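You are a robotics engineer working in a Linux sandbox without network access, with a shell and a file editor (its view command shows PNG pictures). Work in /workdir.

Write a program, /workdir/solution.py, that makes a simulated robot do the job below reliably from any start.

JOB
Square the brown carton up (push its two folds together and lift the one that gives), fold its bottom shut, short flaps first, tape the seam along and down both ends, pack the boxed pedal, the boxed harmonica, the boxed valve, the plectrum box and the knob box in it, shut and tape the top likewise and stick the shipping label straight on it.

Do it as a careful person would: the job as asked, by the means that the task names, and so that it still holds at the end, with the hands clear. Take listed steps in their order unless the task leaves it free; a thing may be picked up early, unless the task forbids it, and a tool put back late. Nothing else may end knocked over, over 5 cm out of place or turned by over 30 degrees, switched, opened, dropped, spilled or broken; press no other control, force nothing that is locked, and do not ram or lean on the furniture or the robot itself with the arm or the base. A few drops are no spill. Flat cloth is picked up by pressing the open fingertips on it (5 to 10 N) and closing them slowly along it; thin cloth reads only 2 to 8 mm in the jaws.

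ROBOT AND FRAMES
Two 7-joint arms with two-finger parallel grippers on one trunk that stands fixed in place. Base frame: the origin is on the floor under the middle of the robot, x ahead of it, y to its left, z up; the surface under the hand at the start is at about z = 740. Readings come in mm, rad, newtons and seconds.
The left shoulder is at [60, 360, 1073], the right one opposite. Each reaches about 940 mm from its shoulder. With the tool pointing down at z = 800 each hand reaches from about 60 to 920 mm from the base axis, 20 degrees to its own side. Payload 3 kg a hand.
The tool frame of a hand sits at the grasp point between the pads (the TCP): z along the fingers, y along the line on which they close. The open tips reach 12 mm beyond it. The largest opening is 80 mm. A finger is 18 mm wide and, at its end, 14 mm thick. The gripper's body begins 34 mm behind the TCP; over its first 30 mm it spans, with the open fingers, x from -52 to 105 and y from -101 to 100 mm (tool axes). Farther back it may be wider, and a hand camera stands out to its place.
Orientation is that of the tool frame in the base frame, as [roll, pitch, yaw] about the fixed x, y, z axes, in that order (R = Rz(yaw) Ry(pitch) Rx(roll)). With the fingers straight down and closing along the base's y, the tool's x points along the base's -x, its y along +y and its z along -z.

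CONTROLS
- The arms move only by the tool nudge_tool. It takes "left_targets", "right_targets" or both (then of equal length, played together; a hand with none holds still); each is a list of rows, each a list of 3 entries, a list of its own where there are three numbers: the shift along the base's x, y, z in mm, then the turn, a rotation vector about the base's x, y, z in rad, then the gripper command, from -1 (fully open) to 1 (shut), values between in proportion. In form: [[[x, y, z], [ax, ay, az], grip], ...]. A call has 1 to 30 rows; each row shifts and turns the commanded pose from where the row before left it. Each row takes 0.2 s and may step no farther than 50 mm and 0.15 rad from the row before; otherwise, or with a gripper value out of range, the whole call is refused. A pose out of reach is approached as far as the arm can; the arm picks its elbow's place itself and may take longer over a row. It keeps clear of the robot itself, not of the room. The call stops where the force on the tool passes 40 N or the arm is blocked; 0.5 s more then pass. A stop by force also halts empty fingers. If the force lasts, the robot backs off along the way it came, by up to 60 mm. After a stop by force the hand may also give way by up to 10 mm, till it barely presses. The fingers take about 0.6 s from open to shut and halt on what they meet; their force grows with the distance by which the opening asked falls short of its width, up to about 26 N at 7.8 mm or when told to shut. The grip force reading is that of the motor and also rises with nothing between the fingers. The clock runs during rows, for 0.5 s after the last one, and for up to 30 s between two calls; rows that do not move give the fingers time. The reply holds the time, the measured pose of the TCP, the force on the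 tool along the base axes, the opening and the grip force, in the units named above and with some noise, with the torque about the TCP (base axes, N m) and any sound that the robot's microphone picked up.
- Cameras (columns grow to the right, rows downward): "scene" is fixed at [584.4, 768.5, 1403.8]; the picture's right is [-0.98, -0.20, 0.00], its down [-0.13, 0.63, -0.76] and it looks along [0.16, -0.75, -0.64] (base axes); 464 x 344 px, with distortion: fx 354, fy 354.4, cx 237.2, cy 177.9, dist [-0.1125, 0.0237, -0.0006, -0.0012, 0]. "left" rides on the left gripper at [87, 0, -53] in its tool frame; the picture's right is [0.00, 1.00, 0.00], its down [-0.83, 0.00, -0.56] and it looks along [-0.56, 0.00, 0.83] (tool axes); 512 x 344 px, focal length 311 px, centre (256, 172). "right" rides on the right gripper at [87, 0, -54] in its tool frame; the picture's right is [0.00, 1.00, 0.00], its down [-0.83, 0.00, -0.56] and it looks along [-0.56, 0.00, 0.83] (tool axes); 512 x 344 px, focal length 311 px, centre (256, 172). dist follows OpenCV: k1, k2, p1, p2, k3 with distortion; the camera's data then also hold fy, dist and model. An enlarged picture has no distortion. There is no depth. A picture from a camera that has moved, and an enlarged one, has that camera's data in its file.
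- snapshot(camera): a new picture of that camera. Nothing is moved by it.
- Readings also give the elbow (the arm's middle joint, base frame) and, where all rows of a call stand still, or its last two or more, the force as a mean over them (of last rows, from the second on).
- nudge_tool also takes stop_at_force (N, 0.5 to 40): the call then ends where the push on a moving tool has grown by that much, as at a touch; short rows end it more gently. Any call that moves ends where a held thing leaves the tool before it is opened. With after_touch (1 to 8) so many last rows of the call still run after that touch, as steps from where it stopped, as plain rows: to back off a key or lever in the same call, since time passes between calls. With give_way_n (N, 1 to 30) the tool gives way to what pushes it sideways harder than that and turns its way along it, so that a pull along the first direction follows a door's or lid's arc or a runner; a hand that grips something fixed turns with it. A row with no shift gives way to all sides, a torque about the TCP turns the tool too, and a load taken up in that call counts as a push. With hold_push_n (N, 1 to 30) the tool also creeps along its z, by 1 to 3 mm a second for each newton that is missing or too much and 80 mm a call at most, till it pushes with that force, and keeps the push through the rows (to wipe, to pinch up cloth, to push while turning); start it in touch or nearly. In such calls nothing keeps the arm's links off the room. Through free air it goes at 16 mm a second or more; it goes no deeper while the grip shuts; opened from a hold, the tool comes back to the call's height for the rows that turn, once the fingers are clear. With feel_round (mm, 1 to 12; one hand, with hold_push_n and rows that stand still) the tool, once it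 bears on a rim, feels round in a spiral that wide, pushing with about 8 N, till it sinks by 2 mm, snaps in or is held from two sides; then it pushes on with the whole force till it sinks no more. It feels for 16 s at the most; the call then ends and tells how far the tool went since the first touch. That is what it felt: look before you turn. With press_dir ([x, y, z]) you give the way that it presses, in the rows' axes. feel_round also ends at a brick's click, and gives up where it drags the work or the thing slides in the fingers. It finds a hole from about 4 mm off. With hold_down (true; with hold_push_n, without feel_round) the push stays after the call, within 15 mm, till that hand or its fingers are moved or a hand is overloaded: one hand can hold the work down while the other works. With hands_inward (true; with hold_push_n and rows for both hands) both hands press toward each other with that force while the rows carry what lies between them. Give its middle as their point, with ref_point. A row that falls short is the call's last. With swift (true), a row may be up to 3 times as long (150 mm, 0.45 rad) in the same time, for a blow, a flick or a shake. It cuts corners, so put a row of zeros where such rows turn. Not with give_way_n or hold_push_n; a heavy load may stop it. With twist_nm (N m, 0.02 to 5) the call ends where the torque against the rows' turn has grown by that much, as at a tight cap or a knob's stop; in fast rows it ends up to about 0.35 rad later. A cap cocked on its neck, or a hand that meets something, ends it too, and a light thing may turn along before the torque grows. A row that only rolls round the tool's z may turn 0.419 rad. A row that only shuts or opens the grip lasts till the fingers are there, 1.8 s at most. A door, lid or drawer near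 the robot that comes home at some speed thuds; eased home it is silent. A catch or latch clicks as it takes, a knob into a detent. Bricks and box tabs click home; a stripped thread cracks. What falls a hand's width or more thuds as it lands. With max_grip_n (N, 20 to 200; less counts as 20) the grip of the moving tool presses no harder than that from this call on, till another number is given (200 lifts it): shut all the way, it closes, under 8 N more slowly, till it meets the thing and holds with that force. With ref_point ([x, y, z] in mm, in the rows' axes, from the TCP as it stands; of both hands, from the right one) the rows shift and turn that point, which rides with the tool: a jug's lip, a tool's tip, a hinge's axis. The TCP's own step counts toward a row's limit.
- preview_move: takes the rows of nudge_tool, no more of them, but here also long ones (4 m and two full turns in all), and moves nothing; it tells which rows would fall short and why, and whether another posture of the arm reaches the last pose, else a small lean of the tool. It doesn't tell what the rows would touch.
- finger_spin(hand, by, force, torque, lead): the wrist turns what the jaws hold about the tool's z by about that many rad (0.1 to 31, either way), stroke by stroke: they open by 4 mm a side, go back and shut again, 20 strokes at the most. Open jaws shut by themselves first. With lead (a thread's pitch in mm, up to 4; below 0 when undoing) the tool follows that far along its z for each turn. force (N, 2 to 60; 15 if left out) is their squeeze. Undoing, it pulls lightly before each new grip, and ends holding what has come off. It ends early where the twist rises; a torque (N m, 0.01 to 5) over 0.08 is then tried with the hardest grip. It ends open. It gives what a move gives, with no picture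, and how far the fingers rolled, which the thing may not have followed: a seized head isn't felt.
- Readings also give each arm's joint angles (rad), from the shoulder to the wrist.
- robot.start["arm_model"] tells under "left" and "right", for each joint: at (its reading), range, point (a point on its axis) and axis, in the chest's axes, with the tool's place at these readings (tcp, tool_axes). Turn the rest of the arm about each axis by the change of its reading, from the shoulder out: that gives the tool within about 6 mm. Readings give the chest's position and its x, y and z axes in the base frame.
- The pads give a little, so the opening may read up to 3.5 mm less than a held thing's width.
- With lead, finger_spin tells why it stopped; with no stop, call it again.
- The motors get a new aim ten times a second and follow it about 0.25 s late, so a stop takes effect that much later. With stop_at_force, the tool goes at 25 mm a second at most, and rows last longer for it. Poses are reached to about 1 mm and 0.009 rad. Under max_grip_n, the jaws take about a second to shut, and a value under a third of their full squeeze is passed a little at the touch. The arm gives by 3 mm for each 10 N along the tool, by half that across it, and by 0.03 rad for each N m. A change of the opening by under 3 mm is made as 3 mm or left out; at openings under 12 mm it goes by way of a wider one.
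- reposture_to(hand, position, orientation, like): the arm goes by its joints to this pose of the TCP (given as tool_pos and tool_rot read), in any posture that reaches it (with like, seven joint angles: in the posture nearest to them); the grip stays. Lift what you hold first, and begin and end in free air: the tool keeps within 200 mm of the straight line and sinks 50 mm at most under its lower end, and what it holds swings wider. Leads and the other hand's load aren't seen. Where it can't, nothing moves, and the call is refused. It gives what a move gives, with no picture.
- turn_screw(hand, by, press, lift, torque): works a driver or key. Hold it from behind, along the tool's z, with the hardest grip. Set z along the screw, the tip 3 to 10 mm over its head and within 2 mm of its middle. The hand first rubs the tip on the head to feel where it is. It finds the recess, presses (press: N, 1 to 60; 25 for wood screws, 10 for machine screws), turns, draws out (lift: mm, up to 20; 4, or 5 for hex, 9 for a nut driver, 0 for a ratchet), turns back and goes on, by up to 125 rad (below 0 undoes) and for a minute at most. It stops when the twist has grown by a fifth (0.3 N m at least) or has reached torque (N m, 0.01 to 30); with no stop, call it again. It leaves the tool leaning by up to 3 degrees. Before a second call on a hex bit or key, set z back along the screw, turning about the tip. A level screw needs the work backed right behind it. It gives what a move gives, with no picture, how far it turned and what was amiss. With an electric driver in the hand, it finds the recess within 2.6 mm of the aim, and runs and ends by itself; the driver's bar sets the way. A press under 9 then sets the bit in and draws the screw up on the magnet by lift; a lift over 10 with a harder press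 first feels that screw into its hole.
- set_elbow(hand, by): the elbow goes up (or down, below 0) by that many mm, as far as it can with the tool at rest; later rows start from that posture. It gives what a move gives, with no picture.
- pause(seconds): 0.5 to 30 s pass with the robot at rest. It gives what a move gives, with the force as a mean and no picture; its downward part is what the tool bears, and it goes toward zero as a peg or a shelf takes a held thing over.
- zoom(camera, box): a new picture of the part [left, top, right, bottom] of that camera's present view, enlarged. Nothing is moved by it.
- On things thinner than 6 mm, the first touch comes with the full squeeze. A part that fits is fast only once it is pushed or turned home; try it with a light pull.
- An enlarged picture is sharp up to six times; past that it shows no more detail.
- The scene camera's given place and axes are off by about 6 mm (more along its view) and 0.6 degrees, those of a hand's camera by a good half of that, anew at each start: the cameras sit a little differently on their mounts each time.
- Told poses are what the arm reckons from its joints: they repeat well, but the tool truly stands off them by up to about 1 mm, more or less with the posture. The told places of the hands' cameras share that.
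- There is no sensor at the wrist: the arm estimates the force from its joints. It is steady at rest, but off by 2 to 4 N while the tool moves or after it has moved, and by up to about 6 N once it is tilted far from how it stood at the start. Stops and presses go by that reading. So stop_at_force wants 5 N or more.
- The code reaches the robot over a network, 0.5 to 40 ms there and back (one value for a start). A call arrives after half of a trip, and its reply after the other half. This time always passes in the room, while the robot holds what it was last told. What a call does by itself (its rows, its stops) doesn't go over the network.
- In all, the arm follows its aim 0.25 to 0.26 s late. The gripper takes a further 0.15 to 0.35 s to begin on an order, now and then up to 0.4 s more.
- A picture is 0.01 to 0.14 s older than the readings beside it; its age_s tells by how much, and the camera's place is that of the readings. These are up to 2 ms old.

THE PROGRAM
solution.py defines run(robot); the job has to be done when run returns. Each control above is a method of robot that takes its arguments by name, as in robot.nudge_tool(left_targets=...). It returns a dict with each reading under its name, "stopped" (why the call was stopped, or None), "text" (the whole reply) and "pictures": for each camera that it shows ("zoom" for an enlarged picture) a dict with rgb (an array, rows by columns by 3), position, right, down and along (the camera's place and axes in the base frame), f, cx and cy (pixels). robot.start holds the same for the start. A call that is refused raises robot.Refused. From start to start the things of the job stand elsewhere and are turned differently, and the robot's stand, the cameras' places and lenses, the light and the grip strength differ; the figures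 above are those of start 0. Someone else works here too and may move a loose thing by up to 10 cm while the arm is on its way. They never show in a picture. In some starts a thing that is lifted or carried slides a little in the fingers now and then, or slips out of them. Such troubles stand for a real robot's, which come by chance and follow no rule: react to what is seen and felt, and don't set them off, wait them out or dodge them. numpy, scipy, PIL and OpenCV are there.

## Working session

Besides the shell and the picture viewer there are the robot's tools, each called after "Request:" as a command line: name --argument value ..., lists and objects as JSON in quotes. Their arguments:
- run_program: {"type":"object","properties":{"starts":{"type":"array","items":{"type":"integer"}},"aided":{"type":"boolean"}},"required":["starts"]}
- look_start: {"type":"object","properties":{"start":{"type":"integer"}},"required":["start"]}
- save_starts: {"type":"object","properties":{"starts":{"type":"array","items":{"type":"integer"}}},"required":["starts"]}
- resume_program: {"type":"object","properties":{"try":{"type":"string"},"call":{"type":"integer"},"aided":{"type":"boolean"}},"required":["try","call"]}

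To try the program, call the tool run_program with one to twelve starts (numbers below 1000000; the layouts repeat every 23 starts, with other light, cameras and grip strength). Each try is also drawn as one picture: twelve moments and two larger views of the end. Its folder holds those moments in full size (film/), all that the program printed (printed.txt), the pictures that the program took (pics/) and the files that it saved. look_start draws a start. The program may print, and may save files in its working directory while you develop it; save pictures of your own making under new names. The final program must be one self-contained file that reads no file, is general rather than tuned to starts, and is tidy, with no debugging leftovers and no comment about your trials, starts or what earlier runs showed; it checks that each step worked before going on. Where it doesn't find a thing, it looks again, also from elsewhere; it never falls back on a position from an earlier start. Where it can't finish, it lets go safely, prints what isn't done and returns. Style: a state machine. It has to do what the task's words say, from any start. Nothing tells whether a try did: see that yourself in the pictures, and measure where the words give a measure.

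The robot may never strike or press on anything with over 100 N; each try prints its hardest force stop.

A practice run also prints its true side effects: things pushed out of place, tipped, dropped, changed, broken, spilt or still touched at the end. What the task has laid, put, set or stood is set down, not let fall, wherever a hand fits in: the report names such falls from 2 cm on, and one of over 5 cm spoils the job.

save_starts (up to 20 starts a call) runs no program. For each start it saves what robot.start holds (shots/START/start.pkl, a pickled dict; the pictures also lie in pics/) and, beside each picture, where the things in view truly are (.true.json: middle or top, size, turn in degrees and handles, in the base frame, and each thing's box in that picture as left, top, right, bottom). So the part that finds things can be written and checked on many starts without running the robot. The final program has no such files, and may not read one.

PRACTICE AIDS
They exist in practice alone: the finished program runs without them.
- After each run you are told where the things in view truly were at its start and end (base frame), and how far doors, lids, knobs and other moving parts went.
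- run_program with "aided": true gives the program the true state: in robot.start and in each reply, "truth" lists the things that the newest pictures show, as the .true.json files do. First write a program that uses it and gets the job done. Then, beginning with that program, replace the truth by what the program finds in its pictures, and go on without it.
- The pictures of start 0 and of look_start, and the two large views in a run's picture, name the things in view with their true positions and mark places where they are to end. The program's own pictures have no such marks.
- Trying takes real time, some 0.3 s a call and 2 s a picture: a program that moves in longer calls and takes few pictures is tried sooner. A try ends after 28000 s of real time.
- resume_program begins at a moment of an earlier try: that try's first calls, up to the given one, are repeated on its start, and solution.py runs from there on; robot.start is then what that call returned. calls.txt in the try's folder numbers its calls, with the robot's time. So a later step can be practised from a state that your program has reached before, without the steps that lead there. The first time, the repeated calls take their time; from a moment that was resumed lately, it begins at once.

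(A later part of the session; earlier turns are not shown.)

```bash
cd /workdir && ls && wc -l src/* solution.py && sed -n 1,400p src/p5_job.py
```

```text
__pycache__
dev
pics
runs
shots
solution.py
solution_078.py
src
src_069
src_071
src_072
src_075
src_078
start0
tmp
    70 src/p1_geometry.py
   117 src/p2_vision.py
   222 src/p3_arms.py
   595 src/p4_things.py
  1002 src/p5_job.py
  2008 solution.py
  4014 total
# ---------------------------------------------------------------------------- poses of the hands

def pointing(way, lean, camera):
    """Fingers down, leaning by lean toward way; the camera is on the side given."""
    return frame(way * sind(lean) - Z * cosd(lean), x=camera)


def touching(hand, point, normal, axes):
    """Shut fingertips on a point of a surface that has this normal."""
    for _ in range(3):
        aim = Aim(point - axes @ vec(9 * np.clip(-normal @ axes[:, 0] / 0.15, -1, 1), 0, 12), axes, 0)
        axes = leaned(hand, aim).axes
    return aim


def clamping(point, turn, half, spin):
    """Both hands' fingertips on the walls that stand half to either side of point, spun about that line."""
    way = vec(sind(spin), 0, -cosd(spin))
    return both(lambda hand, side: Aim(point + turn @ Y * side * (half + 13.6),
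                                       turn @ frame(way * sind(12) - side * Y * cosd(12), x=-way), 40))


def shifted(stage, shift):
    """A stage with each hand moved by shift(side)."""
    return {hand: leaned(hand, aim.moved(shift(SIDE[hand]))) for hand, aim in stage.items()}


def raised(stage, height):
    return shifted(stage, lambda side: height * Z)


def gun_grip(gun, roll=0):
    """The right hand on the handle of the gun that lies at this pose."""
    return Aim(placed(GUN_GRIP, gun), rot(Z, gun[2]) @ rot(X, -roll) @ rot(Y, -GUN_SLANT) @ DOWN, 50)


def goods_grip(block, height, bench, flap):
    """The left hand on a block, at about this height over its top, and the width held.

    It leans as the arm's reach demands, the bench on its left and the carton's flap on its right, whose upper
    corners are given. A small block may be taken by either pair of sides, and be drawn away from the bench
    by the closing fingers.
    """
    top, floor, small, options = block.top(), block.corners()[:, 2].min(), block.size[0] < 50, []
    for axis, drawn in itertools.product((0, 1), (0, 6, 12)) if small else [(0, 0)]:
        along, width = unit(block.axes[:, axis] * vec(1, 1, 0)), block.size[1 - axis]
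        along *= np.sign(along @ vec(0.4, 1, 0))
        across, opening = np.cross(Z, along), width + 14 + 2 * drawn
        middle = block.centre - drawn * np.sign(across.sum()) * across
        for pitch, roll in itertools.product(range(0, 46, 3), range(-26, 27)):
            axes = rot(along, roll) @ pointing(along, pitch, along)
            tips = np.abs(axes[2]) @ (9, opening / 2 + 14, 12)      # how far the open fingers reach under the TCP
            aim = Aim(vec(*middle[:2], max(top + height - 6 * sind(abs(roll)), floor + 2 + tips)), axes, opening)
            bite = top - aim.at[2] + np.abs(axes[2]) @ (4, -width / 2, 12)
            outside = aim.at + HAND @ axes.T
            gap = min(((outside - bench) * vec(-1, -1, 1)).max(1).min(), (outside - flap).max(1).min(),
                      outside[:, 2].min() - BOARD_LEVEL)
            if bite > 5 and in_reach("left", aim, 702):
                cost = abs(roll) + abs(pitch - 18) / 2 + 4 * axis + drawn / 2 + 3 * max(0, 10 - gap) + 3 * max(0, 10 - bite)
                options.append((cost, aim, width))
    if not options:
        raise Setback("it lies out of reach")
    return min(options, key=lambda option: option[0])[1:]


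def aloft(grip):
    """The left hand shut, straight over a grip, and high enough for its load to clear the carton's flaps."""
    return leaned("left", Aim(vec(*grip.at[:2], 955), grip.axes, 0))


def label_grip(tip, forward, pitch):
    """The right hand with its fingertips at tip, pointing forward and down, one finger over the other.

    It is slewed in the plane of its pads, which lifts its camera over the bench on the right.
    """
    axes = frame(forward * cosd(pitch) - Z * sind(pitch), x=np.cross(forward, Z)) @ rot(Y, 20)
    return Aim(tip - 12 * axes[:, 2], axes)


# ---------------------------------------------------------------------------- the job

class Job:
    """The state machine. Each state is a method that does one step, checks it, and returns the next state."""

    TRIES = 4

    def __init__(self, robot):
        self.arms = Arms(robot)
        self.eyes = Eyes(self.arms)
        self.troubles = Setback, robot.Refused, ValueError, cv2.error       # the last two: nothing fits a picture
        self.flat = vec(690, 0, 0)          # poses (x, y, yaw) as last seen
        self.board = self.gun = self.gun_place = self.label = None
        self.edge = self.left_end = None    # of the table
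        self.carton = None
        self.roller = ROLLER
        self.fallen = None                  # the gun, when it does not lie as it should
        self.packed = {}                    # blocks in the carton, by item
        self.held = None                    # item in the left hand, and where it was taken from
        self.places = []                    # where the next item is to be looked for
        self.taken_again = set()            # items that have been taken once more after falling into the carton
        self.to_do = ["square the carton", "stand the carton on end", "fold the bottom", "tape the bottom",
                      "turn the carton upright", *(f"pack the {item.name}" for item in GOODS),
                      "fold the top", "tape the top", "stick the label on"]

    def run(self):
        state, tries = self.survey, Counter()
        tidying = self.tidy_gun, self.rescue_gun, self.topple_gun, self.drag_gun, self.lay_gun
        while state:
            key = state, self.to_do[0]
            tries[key] += 1
            if tries[key] > self.TRIES * (3 if state in (self.pick, *tidying[:2]) else 1):
                if state not in tidying or self.next_step() != self.take_label:
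                    break
                state = self.take_label
            try:
                state = state()
            except self.troubles as trouble:
                print(f"{state.__name__}: {trouble}")
                with contextlib.suppress(*self.troubles):
                    state = self.recover(state)
        with contextlib.suppress(*self.troubles):
            self.let_go()
        print("Not done: " + ", ".join(self.to_do) if self.to_do else "The carton is packed, taped and labelled.")

    def done(self, step):
        if step in self.to_do:
            self.to_do.remove(step)

    def owe(self, step):
        if step not in self.to_do:
            self.to_do.append(step)

    def next_step(self):
        """The state that begins the first step that is still to do."""
        states = {"stand": self.stand, "fold": self.spread_long, "tape": self.take_gun, "turn": self.turn_upright,
                  "pack": self.spread_long, "stick": self.take_label, "put": self.tidy_gun}
        return states[self.to_do[0].split()[0]] if self.to_do else None

    @property
    def end(self):
        return "top" if self.carton.stance == "upright" else "bottom"

    def back_off(self):
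        for hand in SIDE:
            self.arms.resync(hand)
            aim = self.arms.aim[hand]
            if aim.at[2] < 1000:
                self.arms.move(hand, aim.backed(15), aim.backed(15).moved(60 * Z), step=15, strict=False)

    def recover(self, state):
        """Get the hands clear after a setback, and choose the state that tries again."""
        self.back_off()
        if self.holds_gun():
            self.arms.park("left")
            return self.return_gun
        if self.held and self.arms.pose("left").opening > 15:
            return self.put_back
        self.held = None
        self.arms.park()
        return {self.align: self.overbend if self.carton else self.align, self.square: self.align,
                self.fold_short: self.spread_long, self.fold_long: self.spread_long, self.fetch_back: self.take_gun,
                self.take_gun: self.tidy_gun, self.tape: self.check_tape, self.return_gun: self.check_tape,
                self.topple_gun: self.rescue_gun, self.drag_gun: self.rescue_gun, self.lay_gun: self.rescue_gun,
                self.stow: self.pick, self.put_back: self.pick, self.stick_label: self.press_label,
                self.press_label: self.stick_label}.get(state, state)

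    def let_go(self):
        try:
            if self.holds_gun():
                self.return_gun()
            if self.held:
                self.put_back()
        except self.troubles:
            self.back_off()
        self.arms.park()

    def see_carton(self, **expected):
        self.arms.park("right")
        self.carton = self.eyes.carton(replace(self.carton, **expected))
        return self.carton

    def off_board(self, points):
        """How far the nearest of these points is from the goods board."""
        return (np.abs((points - vec(*self.board[:2], 0)) @ rot(Z, self.board[2]))[..., :2] - (155, 85)).max(-1).min()

    def room(self, points):
        """How far the nearest of these points is from the goods board or the gun's roll."""
        return min(self.off_board(points), np.linalg.norm(points[:, :2] - self.gun[:2], axis=1).min() - 55)

    def work_place(self, stance):
        """Where the carton has to stand for the gun to reach both its ends."""
        x = min(self.edge + 150, 662 if stance == "upright" else 675)
        return Carton(x, self.lane(78.5), -8, stance)

    def lane(self, half):
        """Where along y a carton this wide keeps off the gun, and the wrist that clamps it off the bench on the left."""
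        return float(np.clip(-15, self.gun_place[1] + 190, self.left_end - 335 - half))

    # ------------------------------------------------------------------------ squaring

    def survey(self):
        arms, eyes = self.arms, self.eyes
        arms.park()
        self.flat = eyes.calibrate("left", eyes.flat(self.flat))
        self.board, (self.edge, self.left_end, _) = eyes.board(self.flat)
        arms.park("left")
        self.flat = eyes.calibrate("right", self.flat)
        self.gun = eyes.gun(self.flat + vec(60, -260, 0))
        self.label = eyes.label(self.gun + vec(-30, -170, 0), 330)
        if self.gun_place is None:
            places = [self.gun + vec(x, y, 0) for x in range(-40, 41, 4) for y in range(0, 41, 4) if math.hypot(x, y) < 42]
            self.gun_place = max(places, key=lambda pose: min(self.gap(gun_grip(pose).outside()), 6)
                                 - 0.05 * math.dist(pose, self.gun) - 0.02 * pose[1])
        arms.park("right")
        return self.align

    def align(self):
        """Slide the flat carton to lie square with the table's edge, with room for a finger at each fold."""
        arms = self.arms
        needs = np.vstack([flat_outline(25)[:, 0], vec((-34, 209, 0), (34, 209, 0), (-34, -209, 0), (-6, -209, 0))])
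        goal = max((vec(self.edge + x, (self.gun[1] + self.board[1]) / 2 + y, 0)
                    for x in range(135, 156, 10) for y in range(-70, 40, 2)),
                   key=lambda pose: min(self.room(placed(needs, pose)), 12) - 0.02 * math.dist(pose[:2], self.flat[:2]))
        self.flat = self.eyes.flat(self.flat)
        if (self.room(placed(needs, self.flat)) > min(self.room(placed(needs, goal)) - 2, 4)
                and 130 < self.flat[0] - self.edge < 162 and abs(self.flat[2]) < 5):
            return self.square

        def pressing(pose, heights):
            return both(lambda hand, side: Aim(placed(vec(0, 115 * side, heights[hand]), pose),
                                               rot(Z, pose[2]) @ pointing(X, 8, side * Y), 0))

        heights = dict.fromkeys(SIDE, 772)
        arms.go(raised(pressing(self.flat, heights), 120), pressing(self.flat, heights), step=30)
        for hand in SIDE:
            if not arms.shift(hand, -20 * Z, step=3, stop_at_force=6):
                raise Setback("the flat carton is not under the fingers")
            heights[hand] = arms.pose(hand).at[2] - 3
        arms.go(pressing(self.flat, heights), pressing(goal, heights), step=6, turn=2, strict=False)
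        arms.go(raised(pressing(goal, heights), 150), step=25)
        arms.park("right")
        self.flat = goal
        return self.align

    def square(self):
        """Push the two folds together and lift the right one, which gives."""
        def spot(left, ahead, up):
            return Aim(placed(vec(ahead, 75 + left, TABLE + up), self.flat))

        def lifting(angle, squeeze):
            return {"left": spot(118 - squeeze, 0, 15),
                    "right": spot(squeeze - 119 - 150 * cosd(angle), -20, 11.75 + 150 * sind(angle))}

        arms, turn = self.arms, rot(Z, self.flat[2])
        beside = {"left": Aim(spot(125, 0, 15).at, turn @ pointing(-Y, 8, Y), 40),
                  "right": Aim(spot(-275, -20, 17).at, turn @ pointing(X, 15, -Y), 0)}
        arms.go(raised(beside, 130), raised(beside, 25), step=30)
        if arms.go(beside, step=5, stop_at_force=8):
            arms.go(raised(beside, 130))
            return self.survey
        arms.go(lifting(2, 14), step=2.5)
        arms.go(lifting(10, 14), step=2)
        arms.go(*map(lifting, (15, 20, 25, 30, 40, 50, 60), (10, 6, 3, 1, 0, 0, 0)), step=8)
        arms.pause(8)
        arms.move("right", *(lifting(*step)["right"] for step in ((50, 0), (40, -2), (30, -8), (25, -25))), step=10)
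        arms.go({"left": spot(140, 0, 200), "right": spot(-290, -20, 200)})
        self.carton = Carton(*placed(vec(0, 5, 0), self.flat)[:2], self.flat[2], "lying", skew=64)
        return self.overbend

    def overbend(self):
        """Hold the lowest flap down and bend the corners past square, so that they spring back to it."""
        try:
            arms, carton = self.arms, self.see_carton()
        except Setback:
            return self.align
        if carton.skew < 6:
            self.done("square the carton")
            return self.tidy_gun
        ahead, left = -carton.near, carton.left

        def spot(leftward, forward, up):
            return vec(carton.x, carton.y, TABLE + up) + (leftward + 76.75 * sind(carton.skew)) * left + forward * ahead

        def pushing(angle):
            if angle <= 90:
                return Aim(spot(-121 - 150 * cosd(angle), -10, 7 + 150 * sind(angle)), frame(-Z, x=-left), 0)
            return Aim(spot(-110 - 140 * cosd(angle) - 15 * sind(angle), -10, 3.5 + 140 * sind(angle) - 15 * cosd(angle)),
                       pointing(left, (angle - 80) / 2, -left), 0)

        angle, flat_hand = 90 - carton.skew, pointing(ahead, 60, -ahead)
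        start = pushing(angle).moved(-18 * left)
        arms.go({"left": Aim(spot(60, -220, 200), frame(-Z, x=-ahead), 0), "right": start.moved(70 * Z - 60 * left)})
        arms.move("left", Aim(spot(-40, -190, 80), flat_hand), Aim(spot(-40, -160, 32)))
        try:
            arms.move("left", Aim(spot(-40, -118, 26)))
            if not arms.shift("left", -22 * Z, step=3, stop_at_force=6):
                raise Setback("the lowest flap is not under the fingers")
            arms.shift("left", -6 * Z, step=3)
            arms.move("right", start.moved(40 * Z), start, step=20)
            for angles in ([*np.arange(angle, 90, 10), 90], [100, 110, 120, 130, 140]):
                arms.move("right", *map(pushing, angles), step=10, strict=False)
            arms.pause(12)
            arms.move("right", *map(pushing, (130, 120, 110, 100, 90, 80)), pushing(75).moved(70 * Z - 30 * left), step=15)
        finally:
            arms.move("left", Aim(spot(-40, -122, 30)), Aim(spot(-40, -190, 60)),
                      Aim(spot(0, -230, 200), frame(-Z, x=-ahead)))
        x, y, _ = spot(0, 0, 0)
        self.carton = replace(carton, x=x, y=y, skew=-2)
        return self.overbend

    # ------------------------------------------------------------------------ turning the carton

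    def clamp(self, half, spin, point, first):
        """Clamp the carton at point; returns what gives the hands for any other place and turn of that point."""
        def hands(where, turn, gap=-4.5):
            return clamping(where, turn, half + gap, spin)

        arms = self.arms
        if arms.aim["right"].at[2] > 1000:
            arms.go(hands(point + 160 * Z, first, 45))
        arms.go(hands(point, first, 22), step=25)
        loose = arms.force("left") - arms.force("right")
        arms.go(hands(point, first), step=4, wait=2)
        if (arms.force("left") - arms.force("right") - loose) @ first @ Y < 6:
            arms.go(hands(point, first, 30), hands(point + 160 * Z, first, 45), step=20)
            raise Setback("the carton is not between the hands")
        return hands

    def tumble(self, half, spin, point, yaw, goal, goal_yaw, height):
        """Clamp the carton at point, tip it a quarter turn away from the robot, and set that point down at goal."""
        arms, first, last = self.arms, rot(Z, yaw), rot(Z, goal_yaw) @ rot(Y, 90)
        hands = self.clamp(half, spin, point, first)
        middle = vec((point[0] + goal[0]) / 2, goal[1], height)
        arms.go(hands(point + 12 * Z, first), hands(vec(*point[:2], height), first), hands(middle, np.eye(3)),
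                step=10, turn=2.3)
        arms.go(*(hands(middle, rot(Y, angle)) for angle in range(10, 91, 10)), turn=4)
        arms.go(hands(goal + 30 * Z, last), hands(goal, last), step=8, turn=2.3)
        arms.go(hands(goal, last, 22), step=6)
        return hands(goal + 190 * Z, last, 45), hands(goal + 200 * Z, rot(Y, spin - 45), 60)

    def stand(self):
        """Stand the carton on its upper flaps, so that its bottom is up."""
        carton = self.see_carton()
        self.arms.park()
        point = vec(carton.x, carton.y, TABLE + 118.5) + 15 * carton.near - 40 * sind(carton.skew) * carton.left
        x, y = self.edge + 145, self.lane(113.5)
        self.arms.go(*self.tumble(113.5, 42, point, carton.yaw, vec(x + 40, y, TABLE + 141), 0, 930))
        self.carton = Carton(x, y, -90, "bottom up")
        return self.turn

    def turn(self):
        """Carry the carton by one short flap to its work place, with the seam toward the robot."""
        arms, carton, goal = self.arms, self.see_carton(), self.work_place(self.carton.stance)
        self.done("turn the carton upright" if self.end == "top" else "stand the carton on end")
        if math.dist((carton.x, carton.y), (goal.x, goal.y)) < 12 and abs(carton.yaw - goal.yaw) < 3.5:
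            return self.spread_long

        def pinching(share, lift, opening=None):
            x, y, yaw = np.add((1 - share) * vec(carton.x, carton.y, carton.yaw), share * vec(goal.x, goal.y, goal.yaw))
            now = replace(carton, x=x, y=y, yaw=yaw)
            return Aim(now.on_flap(now.near, carton.flaps[0], 55, 0) + lift * Z, frame(-Z, x=now.left), opening)

        arms.move("left", pinching(0, 90, 44), pinching(0, 45))
        if arms.move("left", pinching(0, 0), step=5, stop_at_force=8) or not 0.8 < arms.grip("left", 0) < 8:
            arms.grip("left", 44)
            raise Setback("the short flap is not between the fingers")
        arms.move("left", pinching(0, 8), *(pinching(share, 12) for share in np.linspace(0, 1, 12)), pinching(1, 0), step=10)
        arms.grip("left", 30)
        arms.shift("left", 80 * Z)
        self.carton = replace(goal, flaps=carton.flaps)
        return self.turn

    def turn_upright(self):
        """Tip the carton over its far end, and once more, onto its taped bottom."""
        carton, goal = self.see_carton(), self.work_place("upright")
        self.arms.park()
        x = goal.x + 35
        self.tumble(78.5, 45, carton.point(30, 0, -37), carton.yaw, vec(x, goal.y, TABLE + 143), 0, 952)
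        self.arms.go(*self.tumble(78.5, 85, vec(x - 52, goal.y, TABLE + 158.5), 0,
                                  goal.point(-45, 0, -8), goal.yaw, 935))
        self.carton = goal
        return self.turn

    def fetch_back(self):
        """Carry a folded carton that has been pushed aside back to its work place."""
        arms, carton = self.arms, self.carton
        goal = replace(self.work_place(carton.stance), flaps=carton.flaps)
        (start, first), (end, last) = ((each.point(20, 0, -7), rot(Z, each.yaw)) for each in (carton, goal))
        arms.park()
        hands = self.clamp(78.5, 0, start, first)
        arms.go(hands(start + 5 * Z, first), hands(end + 5 * Z, last), hands(end, last), step=6, turn=2)
        arms.go(hands(end, last, 22), step=6)
        arms.go(hands(end + 190 * Z, last, 45))
        self.carton = goal
        return self.take_gun

    # ------------------------------------------------------------------------ flaps

    def spread(self, axis, angles, farthest, axes_at):
        """Bend two opposite flaps outward, both at once so that the carton stays where it is."""
```

```bash
cd /workdir && sed -n 400,1002p src/p5_job.py | sed -n 1,330p
```

```text
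        """Bend two opposite flaps outward, both at once so that the carton stays where it is."""
        arms, carton = self.arms, self.carton

        def hands(angle):
            def aim(hand, side):
                outward = side * axis
                return touching(hand, carton.on_flap(outward, angle, 62, -2),
                                -outward * cosd(angle) - Z * sind(angle), axes_at(hand, outward, angle))
            return both(aim)

        first = max(angles) + 8
        arms.go(shifted(hands(first), lambda side: 70 * Z + 130 * side * carton.left), raised(hands(first), 60))
        arms.go(hands(first), step=20)
        arms.go(*map(hands, np.linspace(first, farthest, 10)), step=8)
        arms.pause(12)
        arms.go(raised(hands(farthest * 0.62), 20), step=15)
        arms.go(raised(hands(farthest * 0.62), 90), step=20)
        arms.go(shifted(hands(farthest * 0.62), lambda side: 130 * Z + 150 * side * carton.left))

    def spread_long(self):
        carton = self.see_carton()
        if max(carton.flaps[2:]) < -28:
            return self.spread_short if self.end == "top" and len(self.packed) < len(GOODS) else self.fold_short
        if max(carton.flaps[2:]) > 25:      # they are being folded, and no longer let the fingers in
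            return self.fold_long
        self.arms.park("left")
        self.spread(carton.left, carton.flaps[2:], -95,
                    lambda hand, outward, angle: pointing(-outward, np.interp(angle, (-40, 0), (7, 14)), outward))
        self.carton = replace(carton, flaps=carton.flaps[:2] + (-55, -55))
        return self.spread_long

    def spread_short(self):
        carton = self.see_carton()
        if max(carton.flaps[:2]) < -32:
            return self.pick
        if max(carton.flaps[:2]) > 25:
            raise Setback("the short flaps do not let the fingers in")

        def axes_at(hand, outward, angle):
            lean = np.interp(angle, (-40, 4), (0, 0.14)) * (hand == "left")
            return frame(-Z - lean * outward - 0.36 * SIDE[hand] * carton.left, x=outward)

        self.arms.park("left")
        self.spread(carton.near, carton.flaps[:2], -68, axes_at)
        self.carton = replace(carton, flaps=(-40, -40) + carton.flaps[2:])
        return self.spread_short

    def folding(self, axis, angle, radius, leans, apart=0):
        """Both hands on the outside of two opposite flaps; spread flaps are taken by their free edges.

        The wrists lean away from the flaps by leans, and each toward its own side by apart.
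        """
        def aim(hand, side):
            outward = side * axis
            axes = rot(self.carton.near, side * apart) @ pointing(-outward, leans[hand], outward)
            if angle < 0:
                return touching(hand, self.carton.on_flap(outward, angle, 75, 2) - 20 * Z, outward, axes)
            return touching(hand, self.carton.on_flap(outward, angle, radius, 2),
                            outward * cosd(angle) + Z * sind(angle), axes)
        return both(aim)

    def fold_short(self):
        """Bend the short flaps well past level, so that they spring back to lie under the long ones."""
        arms, carton = self.arms, self.carton

        def hands(angle):
            return self.folding(carton.near, angle, np.interp(angle, (40, 100, 146), (55, 31, 29)),
                                {"left": np.interp(angle, (-14, 0, 60), (0, 8, 25)),
                                 "right": np.interp(angle, (-14, 0, 60), (0, 5, 14))},
                                np.interp(angle, (90, 146), (14, 2)))

        first = min(carton.flaps[:2]) - 6
        outside = shifted(hands(first), lambda side: 8 * side * carton.near)
        arms.park("left")
        over = carton.rim + 100 - outside["left"].at[2]
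        arms.go(shifted(outside, lambda side: over * Z + 120 * side * carton.left), raised(outside, over))
        arms.go(outside, step=20)
        arms.go(*map(hands, np.linspace(first, 146, math.ceil((146 - first) / 10) + 1)), step=6)
        for _ in range(3):
            arms.go({hand: arms.aim[hand].moved(aim.at - arms.pose(hand).at) for hand, aim in hands(146).items()},
                    step=3, wait=5)
        arms.pause(18)
        arms.go(raised(hands(130), 30), raised(hands(70), 55), step=15)
        arms.go(shifted(hands(70), lambda side: 100 * Z + 150 * side * carton.left))
        if min(self.see_carton(flaps=(88, 88) + carton.flaps[2:]).flaps[:2]) < 83:
            return self.fold_short
        return self.fold_long

    def fold_long(self):
        arms, carton = self.arms, self.carton

        def hands(angle):
            share = np.clip(angle / 60, 0, 1)
            stage = self.folding(carton.left, angle, np.interp(angle, (20, 88), (55, 40)), dict.fromkeys(SIDE, 17 * share))
            return shifted(stage, lambda side: 22 * side * share * carton.near)

        first = min(carton.flaps[2:]) - 8
        outside = shifted(hands(first), lambda side: 10 * side * carton.left)
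        arms.park("left")
        arms.go(raised(outside, 90))
        arms.go(outside, step=20)
        for angles in (np.linspace(first, max(first, 35), 9), np.linspace(max(first, 35), 88, 8)):
            arms.go(*map(hands, angles), step=7)
            if max(math.dist(arms.pose(hand).at, arms.aim[hand].at) for hand in SIDE) > 11:
                arms.go(raised(hands(angles[0]), 30), step=15)
                raise Setback("the long flaps catch on the short ones")
        arms.pause(12)
        arms.go(shifted(hands(88), lambda side: 100 * Z + 25 * side * carton.left), step=15)
        if sum(self.see_carton(flaps=AJAR).flaps[2:]) < 72:
            return self.fold_long
        self.done(f"fold the {self.end}")
        return self.take_gun

    # ------------------------------------------------------------------------ tape

    def holds_gun(self):
        return self.arms.aim["right"].opening == 0 and 17 < self.arms.pose("right").opening < 30

    def gap(self, points):
        """How far these points keep off the table, the bench on the right, the feeder, its label and the carton."""
        blocks = [Block(placed(vec(ahead, 0, TABLE), self.label), rot(Z, self.label[2]), size)
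                  for ahead, size in ((26, (120, 118, 150)), (0, (114, 76, 150)))]
        blocks.append(Block(vec(self.edge, self.left_end - 1308, TABLE), np.eye(3), (700, 600, 2 * (BENCH_LEVEL - TABLE))))
        blocks += [self.carton.bounds()] if self.carton else []
        return min(points[:, 2].min() - TABLE, *(block.gap(points) for block in blocks))

    def can_slide(self, points, pivot, move):
        """Whether these points can be moved by (x, y, yaw about the pivot) without meeting anything."""
        pivot = vec(pivot[0], pivot[1], 0)
        least = min(self.gap(points), 3) - 0.5
        return all(self.gap(placed(points - pivot, pivot + share * move)) > least for share in np.linspace(1, 0.1, 7))

    def grasp_gun(self, grip):
        """Put the fingers round the handle, slide them up against the roll, and shut them."""
        arms, ahead = self.arms, rot(Z, self.gun[2]) @ X
        behind = grip.moved(-9 * ahead)
        arms.move("right", behind.backed(110), replace(behind.backed(60), opening=80), step=30)
        if not self.eyes.gun_lies_at(self.gun):
            raise Setback("the tape gun has been moved")
        self.owe("put the tape gun back")
        arms.move("right", behind.backed(50), wait=3)
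        if not arms.move("right", behind, step=5, stop_at_force=8):
            arms.move("right", Aim(opening=28), wait=5, strict=False)
            arms.move("right", Aim(grip.at + 4 * ahead), step=2, strict=False)
            if 19 < arms.grip("right", 0) < 27:
                return
        arms.grip("right", 50)
        raise Setback("the gun's handle is not between the fingers")

    def release_gun(self, grip):
        arms = self.arms
        arms.move("right", replace(grip, opening=0).moved(25 * Z), step=25)
        arms.move("right", replace(grip, opening=0).moved(-8 * Z), step=3, stop_at_force=8)
        arms.grip("right", 50)
        arms.move("right", grip.backed(40), grip.backed(40).moved(80 * Z), step=15)

    def tidy_gun(self):
        """See that the gun lies at its place, and far enough from the feeder to be taken there."""
        self.arms.park("left")
        try:
            self.gun = self.eyes.gun(self.gun)
        except Setback:
            return self.rescue_gun
        goal, wanted = self.gun_place, "tape the top" in self.to_do
        astray = math.dist(self.gun[:2], goal[:2]) > 7 or abs(wrapped(self.gun[2] - goal[2], 360)) > 8
        if not astray and (self.gap(gun_grip(self.gun).outside()) > 0 or not wanted):
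            self.done("put the tape gun back")
            return self.next_step()
        for roll in sorted(range(-24, 25, 4), key=abs) if abs(self.gun[2]) < 60 else ():
            grip = gun_grip(self.gun, roll)
            load = np.vstack([grip.outside(), placed(GUN_SHAPE + 770 * Z, self.gun)])
            if self.can_take(grip) and self.can_slide(load, self.gun, goal - self.gun):
                self.grasp_gun(grip)
                way = (replace(gun_grip(pose, roll), opening=0).moved(15 * Z) for pose in (self.gun, goal))
                self.arms.move("right", *way, step=15, turn=4)
                self.gun = goal
                self.release_gun(gun_grip(goal))
                return self.tidy_gun
        return self.rescue_gun

    def gun_held(self, roller, yaw, slope, roll):
        """The right hand such that the roller is at this point; with slope and roll 0 the gun lies on its plate."""
        axes = rot(Z, yaw) @ rot(Y, slope) @ rot(X, roll) @ rot(Y, -GUN_SLANT) @ DOWN
        return Aim(roller - axes @ self.roller, axes, 0)

    def gun_at(self, near, up, slope, left=0):
        """The right hand such that the gun is upright, with its roller at this point from the carton's top."""
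        return self.gun_held(self.carton.point(near, left, up + 1.5), self.carton.yaw, slope, 90)

    def gun_swing(self, near, slope):
        """Aims from over the gun's place to where it is upright beside the carton, with the roller kept low."""
        grip, carton = gun_grip(self.gun), self.carton
        ends = (np.r_[grip.at + grip.axes @ ROLLER + 55 * Z, self.gun[2], 0, 0],
                np.r_[carton.point(near, -205, 820 - carton.rim), carton.yaw, slope, 90])
        return [self.gun_held(values[:3], *values[3:]) for values in np.linspace(*ends, 6)]

    def take_gun(self):
        carton, goal = self.see_carton(), self.work_place(self.carton.stance)
        if not -40 < carton.x - goal.x < 16 or abs(carton.y - goal.y) > 42 or abs(carton.yaw - goal.yaw) > 13:
            return self.fetch_back
        self.arms.park("left")
        self.gun = self.eyes.gun(self.gun)
        grip = gun_grip(self.gun)
        if self.gap(grip.outside()) <= 0 or abs(self.gun[2]) > 35:
            return self.tidy_gun
        self.grasp_gun(grip)
        self.roller = ROLLER
        return self.tape

    def feel(self, aim_at, values, normal, force):
        """Step the roller through the values until it pushes with this force, or pries the jaws; returns that value."""
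        arms = self.arms
        arms.move("right", aim_at(values[0]), step=4)
        arms.settle("right")
        rest, opening = arms.force("right"), arms.pose("right").opening
        for value in values[1:]:
            arms.move("right", aim_at(value), wait=2)
            if (arms.force("right") - rest) @ normal >= force or arms.pose("right").opening > opening + 0.3:
                return value
        raise Setback("the roller does not meet the carton")

    def tape(self):
        """Hold the long flaps shut with the left hand; roll the tape up the far end, along the seam and down the near end."""
        arms, carton, gun = self.arms, self.carton, self.gun_at
        slit = 37.5 * (sind(carton.flaps[3]) - sind(carton.flaps[2]))      # midway between the flaps' edges
        arms.move("left", Aim(carton.point(60, slit, 130), pointing(-carton.near, 12, carton.near), 78),
                  Aim(carton.point(60, slit, 76)))
        arms.move("left", Aim(carton.point(60, slit / 2, 42)), Aim(carton.point(60, 0, 17), opening=60),
                  Aim(carton.point(60, 0, 9)), step=4)
        arms.hold_down("left", 24)
        if arms.pose("left").at[2] > carton.rim + 18.5:
            raise Setback("the long flaps do not come down level")

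        arms.move("right", *self.gun_swing(-130, 55), gun(-145, -74, 80, -130), gun(-145, -74, 80), step=25)
        far = self.feel(lambda near: gun(near, -74, 80), [-135, *np.arange(-126, -100, 2)], -carton.near, 7)
        arms.move("right", gun(far + 2, -74, 80), gun(far + 5, -4, 80), step=6)
        arms.move("right", gun(far - 8, 6, 82), gun(-118, 22, 90), gun(-103, 26, 90), step=4)
        top = self.feel(lambda up: gun(-103, up, 90), [22, *np.arange(19, 0, -1.5)], Z, 7)
        if top > 17.5:
            raise Setback("the gun does not sit in the fingers as it should")
        self.roller = self.roller - (top - 8.8) * vec(cosd(GUN_SLANT), 0, -sind(GUN_SLANT))
        arms.move("right", gun(-50, 8.5, 85), step=5)
        forearm_roll = arms.reply["right_joint angles"][4]
        if forearm_roll < 1:        # with the elbow this low, the wrist would wind up to its stop along the seam
            arms.raise_elbow("right", 110 * (1.2 - forearm_roll))

        arms.lift_off("left")
        arms.move("left", Aim(carton.point(60, 130, 80)),
                  Aim(carton.point(-20, 130, 70), pointing(-carton.left, 38, carton.left), 0),
                  Aim(carton.point(-20, 64, 35)), Aim(carton.point(-20, 62, 19)), step=30)
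        arms.hold_down("left", 22, press_dir=[0, 0, -1])
        arms.move("right", gun(30, 7.5, 55), gun(90, 3.5, 27), gun(106, 3.5, 25), step=6)
        corner = [gun(113.5 + 19 * sind(angle), 15 * cosd(angle), 25) for angle in (0, 30, 60, 90)]
        arms.move("right", gun(108, 13, 25), *corner, gun(134, -8, 13), step=4)
        near = self.feel(lambda near: gun(near, -8, 13), [131, *np.arange(128, 108, -1)], carton.near, 6.5)
        arms.move("right", gun(near - 1, -8, 13), gun(near - 2, -74, 13), step=5)

        arms.heard = ""
        arms.move("right", gun(near + 6, -74, 15), gun(near + 10, -74, 40), gun(near + 25, -74, 48),
                  gun(205, -72, 48), step=5, turn=3)
        for pull in range(220, 290, 15):
            arms.move("right", gun(pull, -72, 48), step=5)
            if "snap" in arms.heard:
                break
        self.carton = replace(carton, flaps=SHUT)
        arms.move("right", gun(150, -72, 70, -135), self.gun_swing(-110, 60)[-1], step=30)
        arms.lift_off("left")
        arms.park("left")
        return self.return_gun

    def return_gun(self):
        arms = self.arms
        grip = gun_grip(self.gun)
        grip = grip.moved(grip.axes @ (ROLLER - self.roller))
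        now = arms.aim["right"]
        if now.axes[2, 2] > -0.7:
            roller = now.at + now.axes @ self.roller - self.carton.point(0, 0, 0)
            if roller @ self.carton.left > -125:
                up = max(roller[2], 45 if self.carton.shut else 85)
                arms.move("right", now.moved((up - roller[2]) * Z), step=25, strict=False)
                arms.move("right", self.gun_at(-110, up, 60, -205), step=25)
            arms.move("right", *self.gun_swing(-110, 60)[::-1], step=25)
        arms.settle("right")
        self.release_gun(grip)
        arms.park("right")
        return self.check_tape

    def check_tape(self):
        if min(self.see_carton(flaps=SHUT).flaps[2:]) > 75:
            self.carton = replace(self.carton, flaps=SHUT)
            seam, *tails = self.eyes.tape_cover(self.carton)
            if seam > 0.9 and min(tails) > 0.65:
                self.done(f"tape the {self.end}")
        return self.tidy_gun

    # ------------------------------------------------------------------------ a gun that has fallen

    def can_take(self, aim):
        """Whether the right hand can get to an aim along its fingers, and keep off everything."""
        return (in_reach("right", aim) and -1.15 < swing_and_twist("right", aim.axes)[3] < 3.6
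                and all(self.gap(aim.backed(back).outside()) > 4.5 for back in (0, 50, 100)))

    def come_to(self, aim, back):
        """Bring the right hand from above to stand back mm short of an aim."""
        high = leaned("right", aim.backed(120))
        high = leaned("right", high.moved(max(0, 1050 - high.at[2]) * Z))
        self.arms.move("right", high, aim.backed(120), aim.backed(back), step=30)

    def tail_grip(self):
        """The right hand on the very end of the fallen gun's handle, if it can get there."""
        gun = self.fallen
        way = unit(gun.axes[:, 0] * vec(1, 1, 0))
        for pitch, roll, side in sorted(itertools.product(range(-40, 41, 10), range(-18, 19, 6), (-1, 1)),
                                        key=lambda lean: abs(lean[0]) + 2 * abs(lean[1])):
            aim = Aim(gun.placed(GUN_TAIL + 17 * X), rot(way, roll) @ pointing(way, pitch, side * way), 46)
            if self.can_take(aim) and replace(gun, size=(160, 130, 54)).gap(aim.outside()) > 5:
                return aim
        return None

    def rescue_gun(self):
        """Find the gun, however it lies, and choose what brings it nearer to lying on its plate at its place."""
        self.owe("put the tape gun back")
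        self.see_carton()
        self.arms.park("left")
        self.fallen = self.eyes.fallen_gun(self.gun_place)
        if abs(self.fallen.axes[2, 2]) < 0.7:
            return self.topple_gun
        return self.lay_gun if self.tail_grip() else self.drag_gun

    def topple_gun(self):
```

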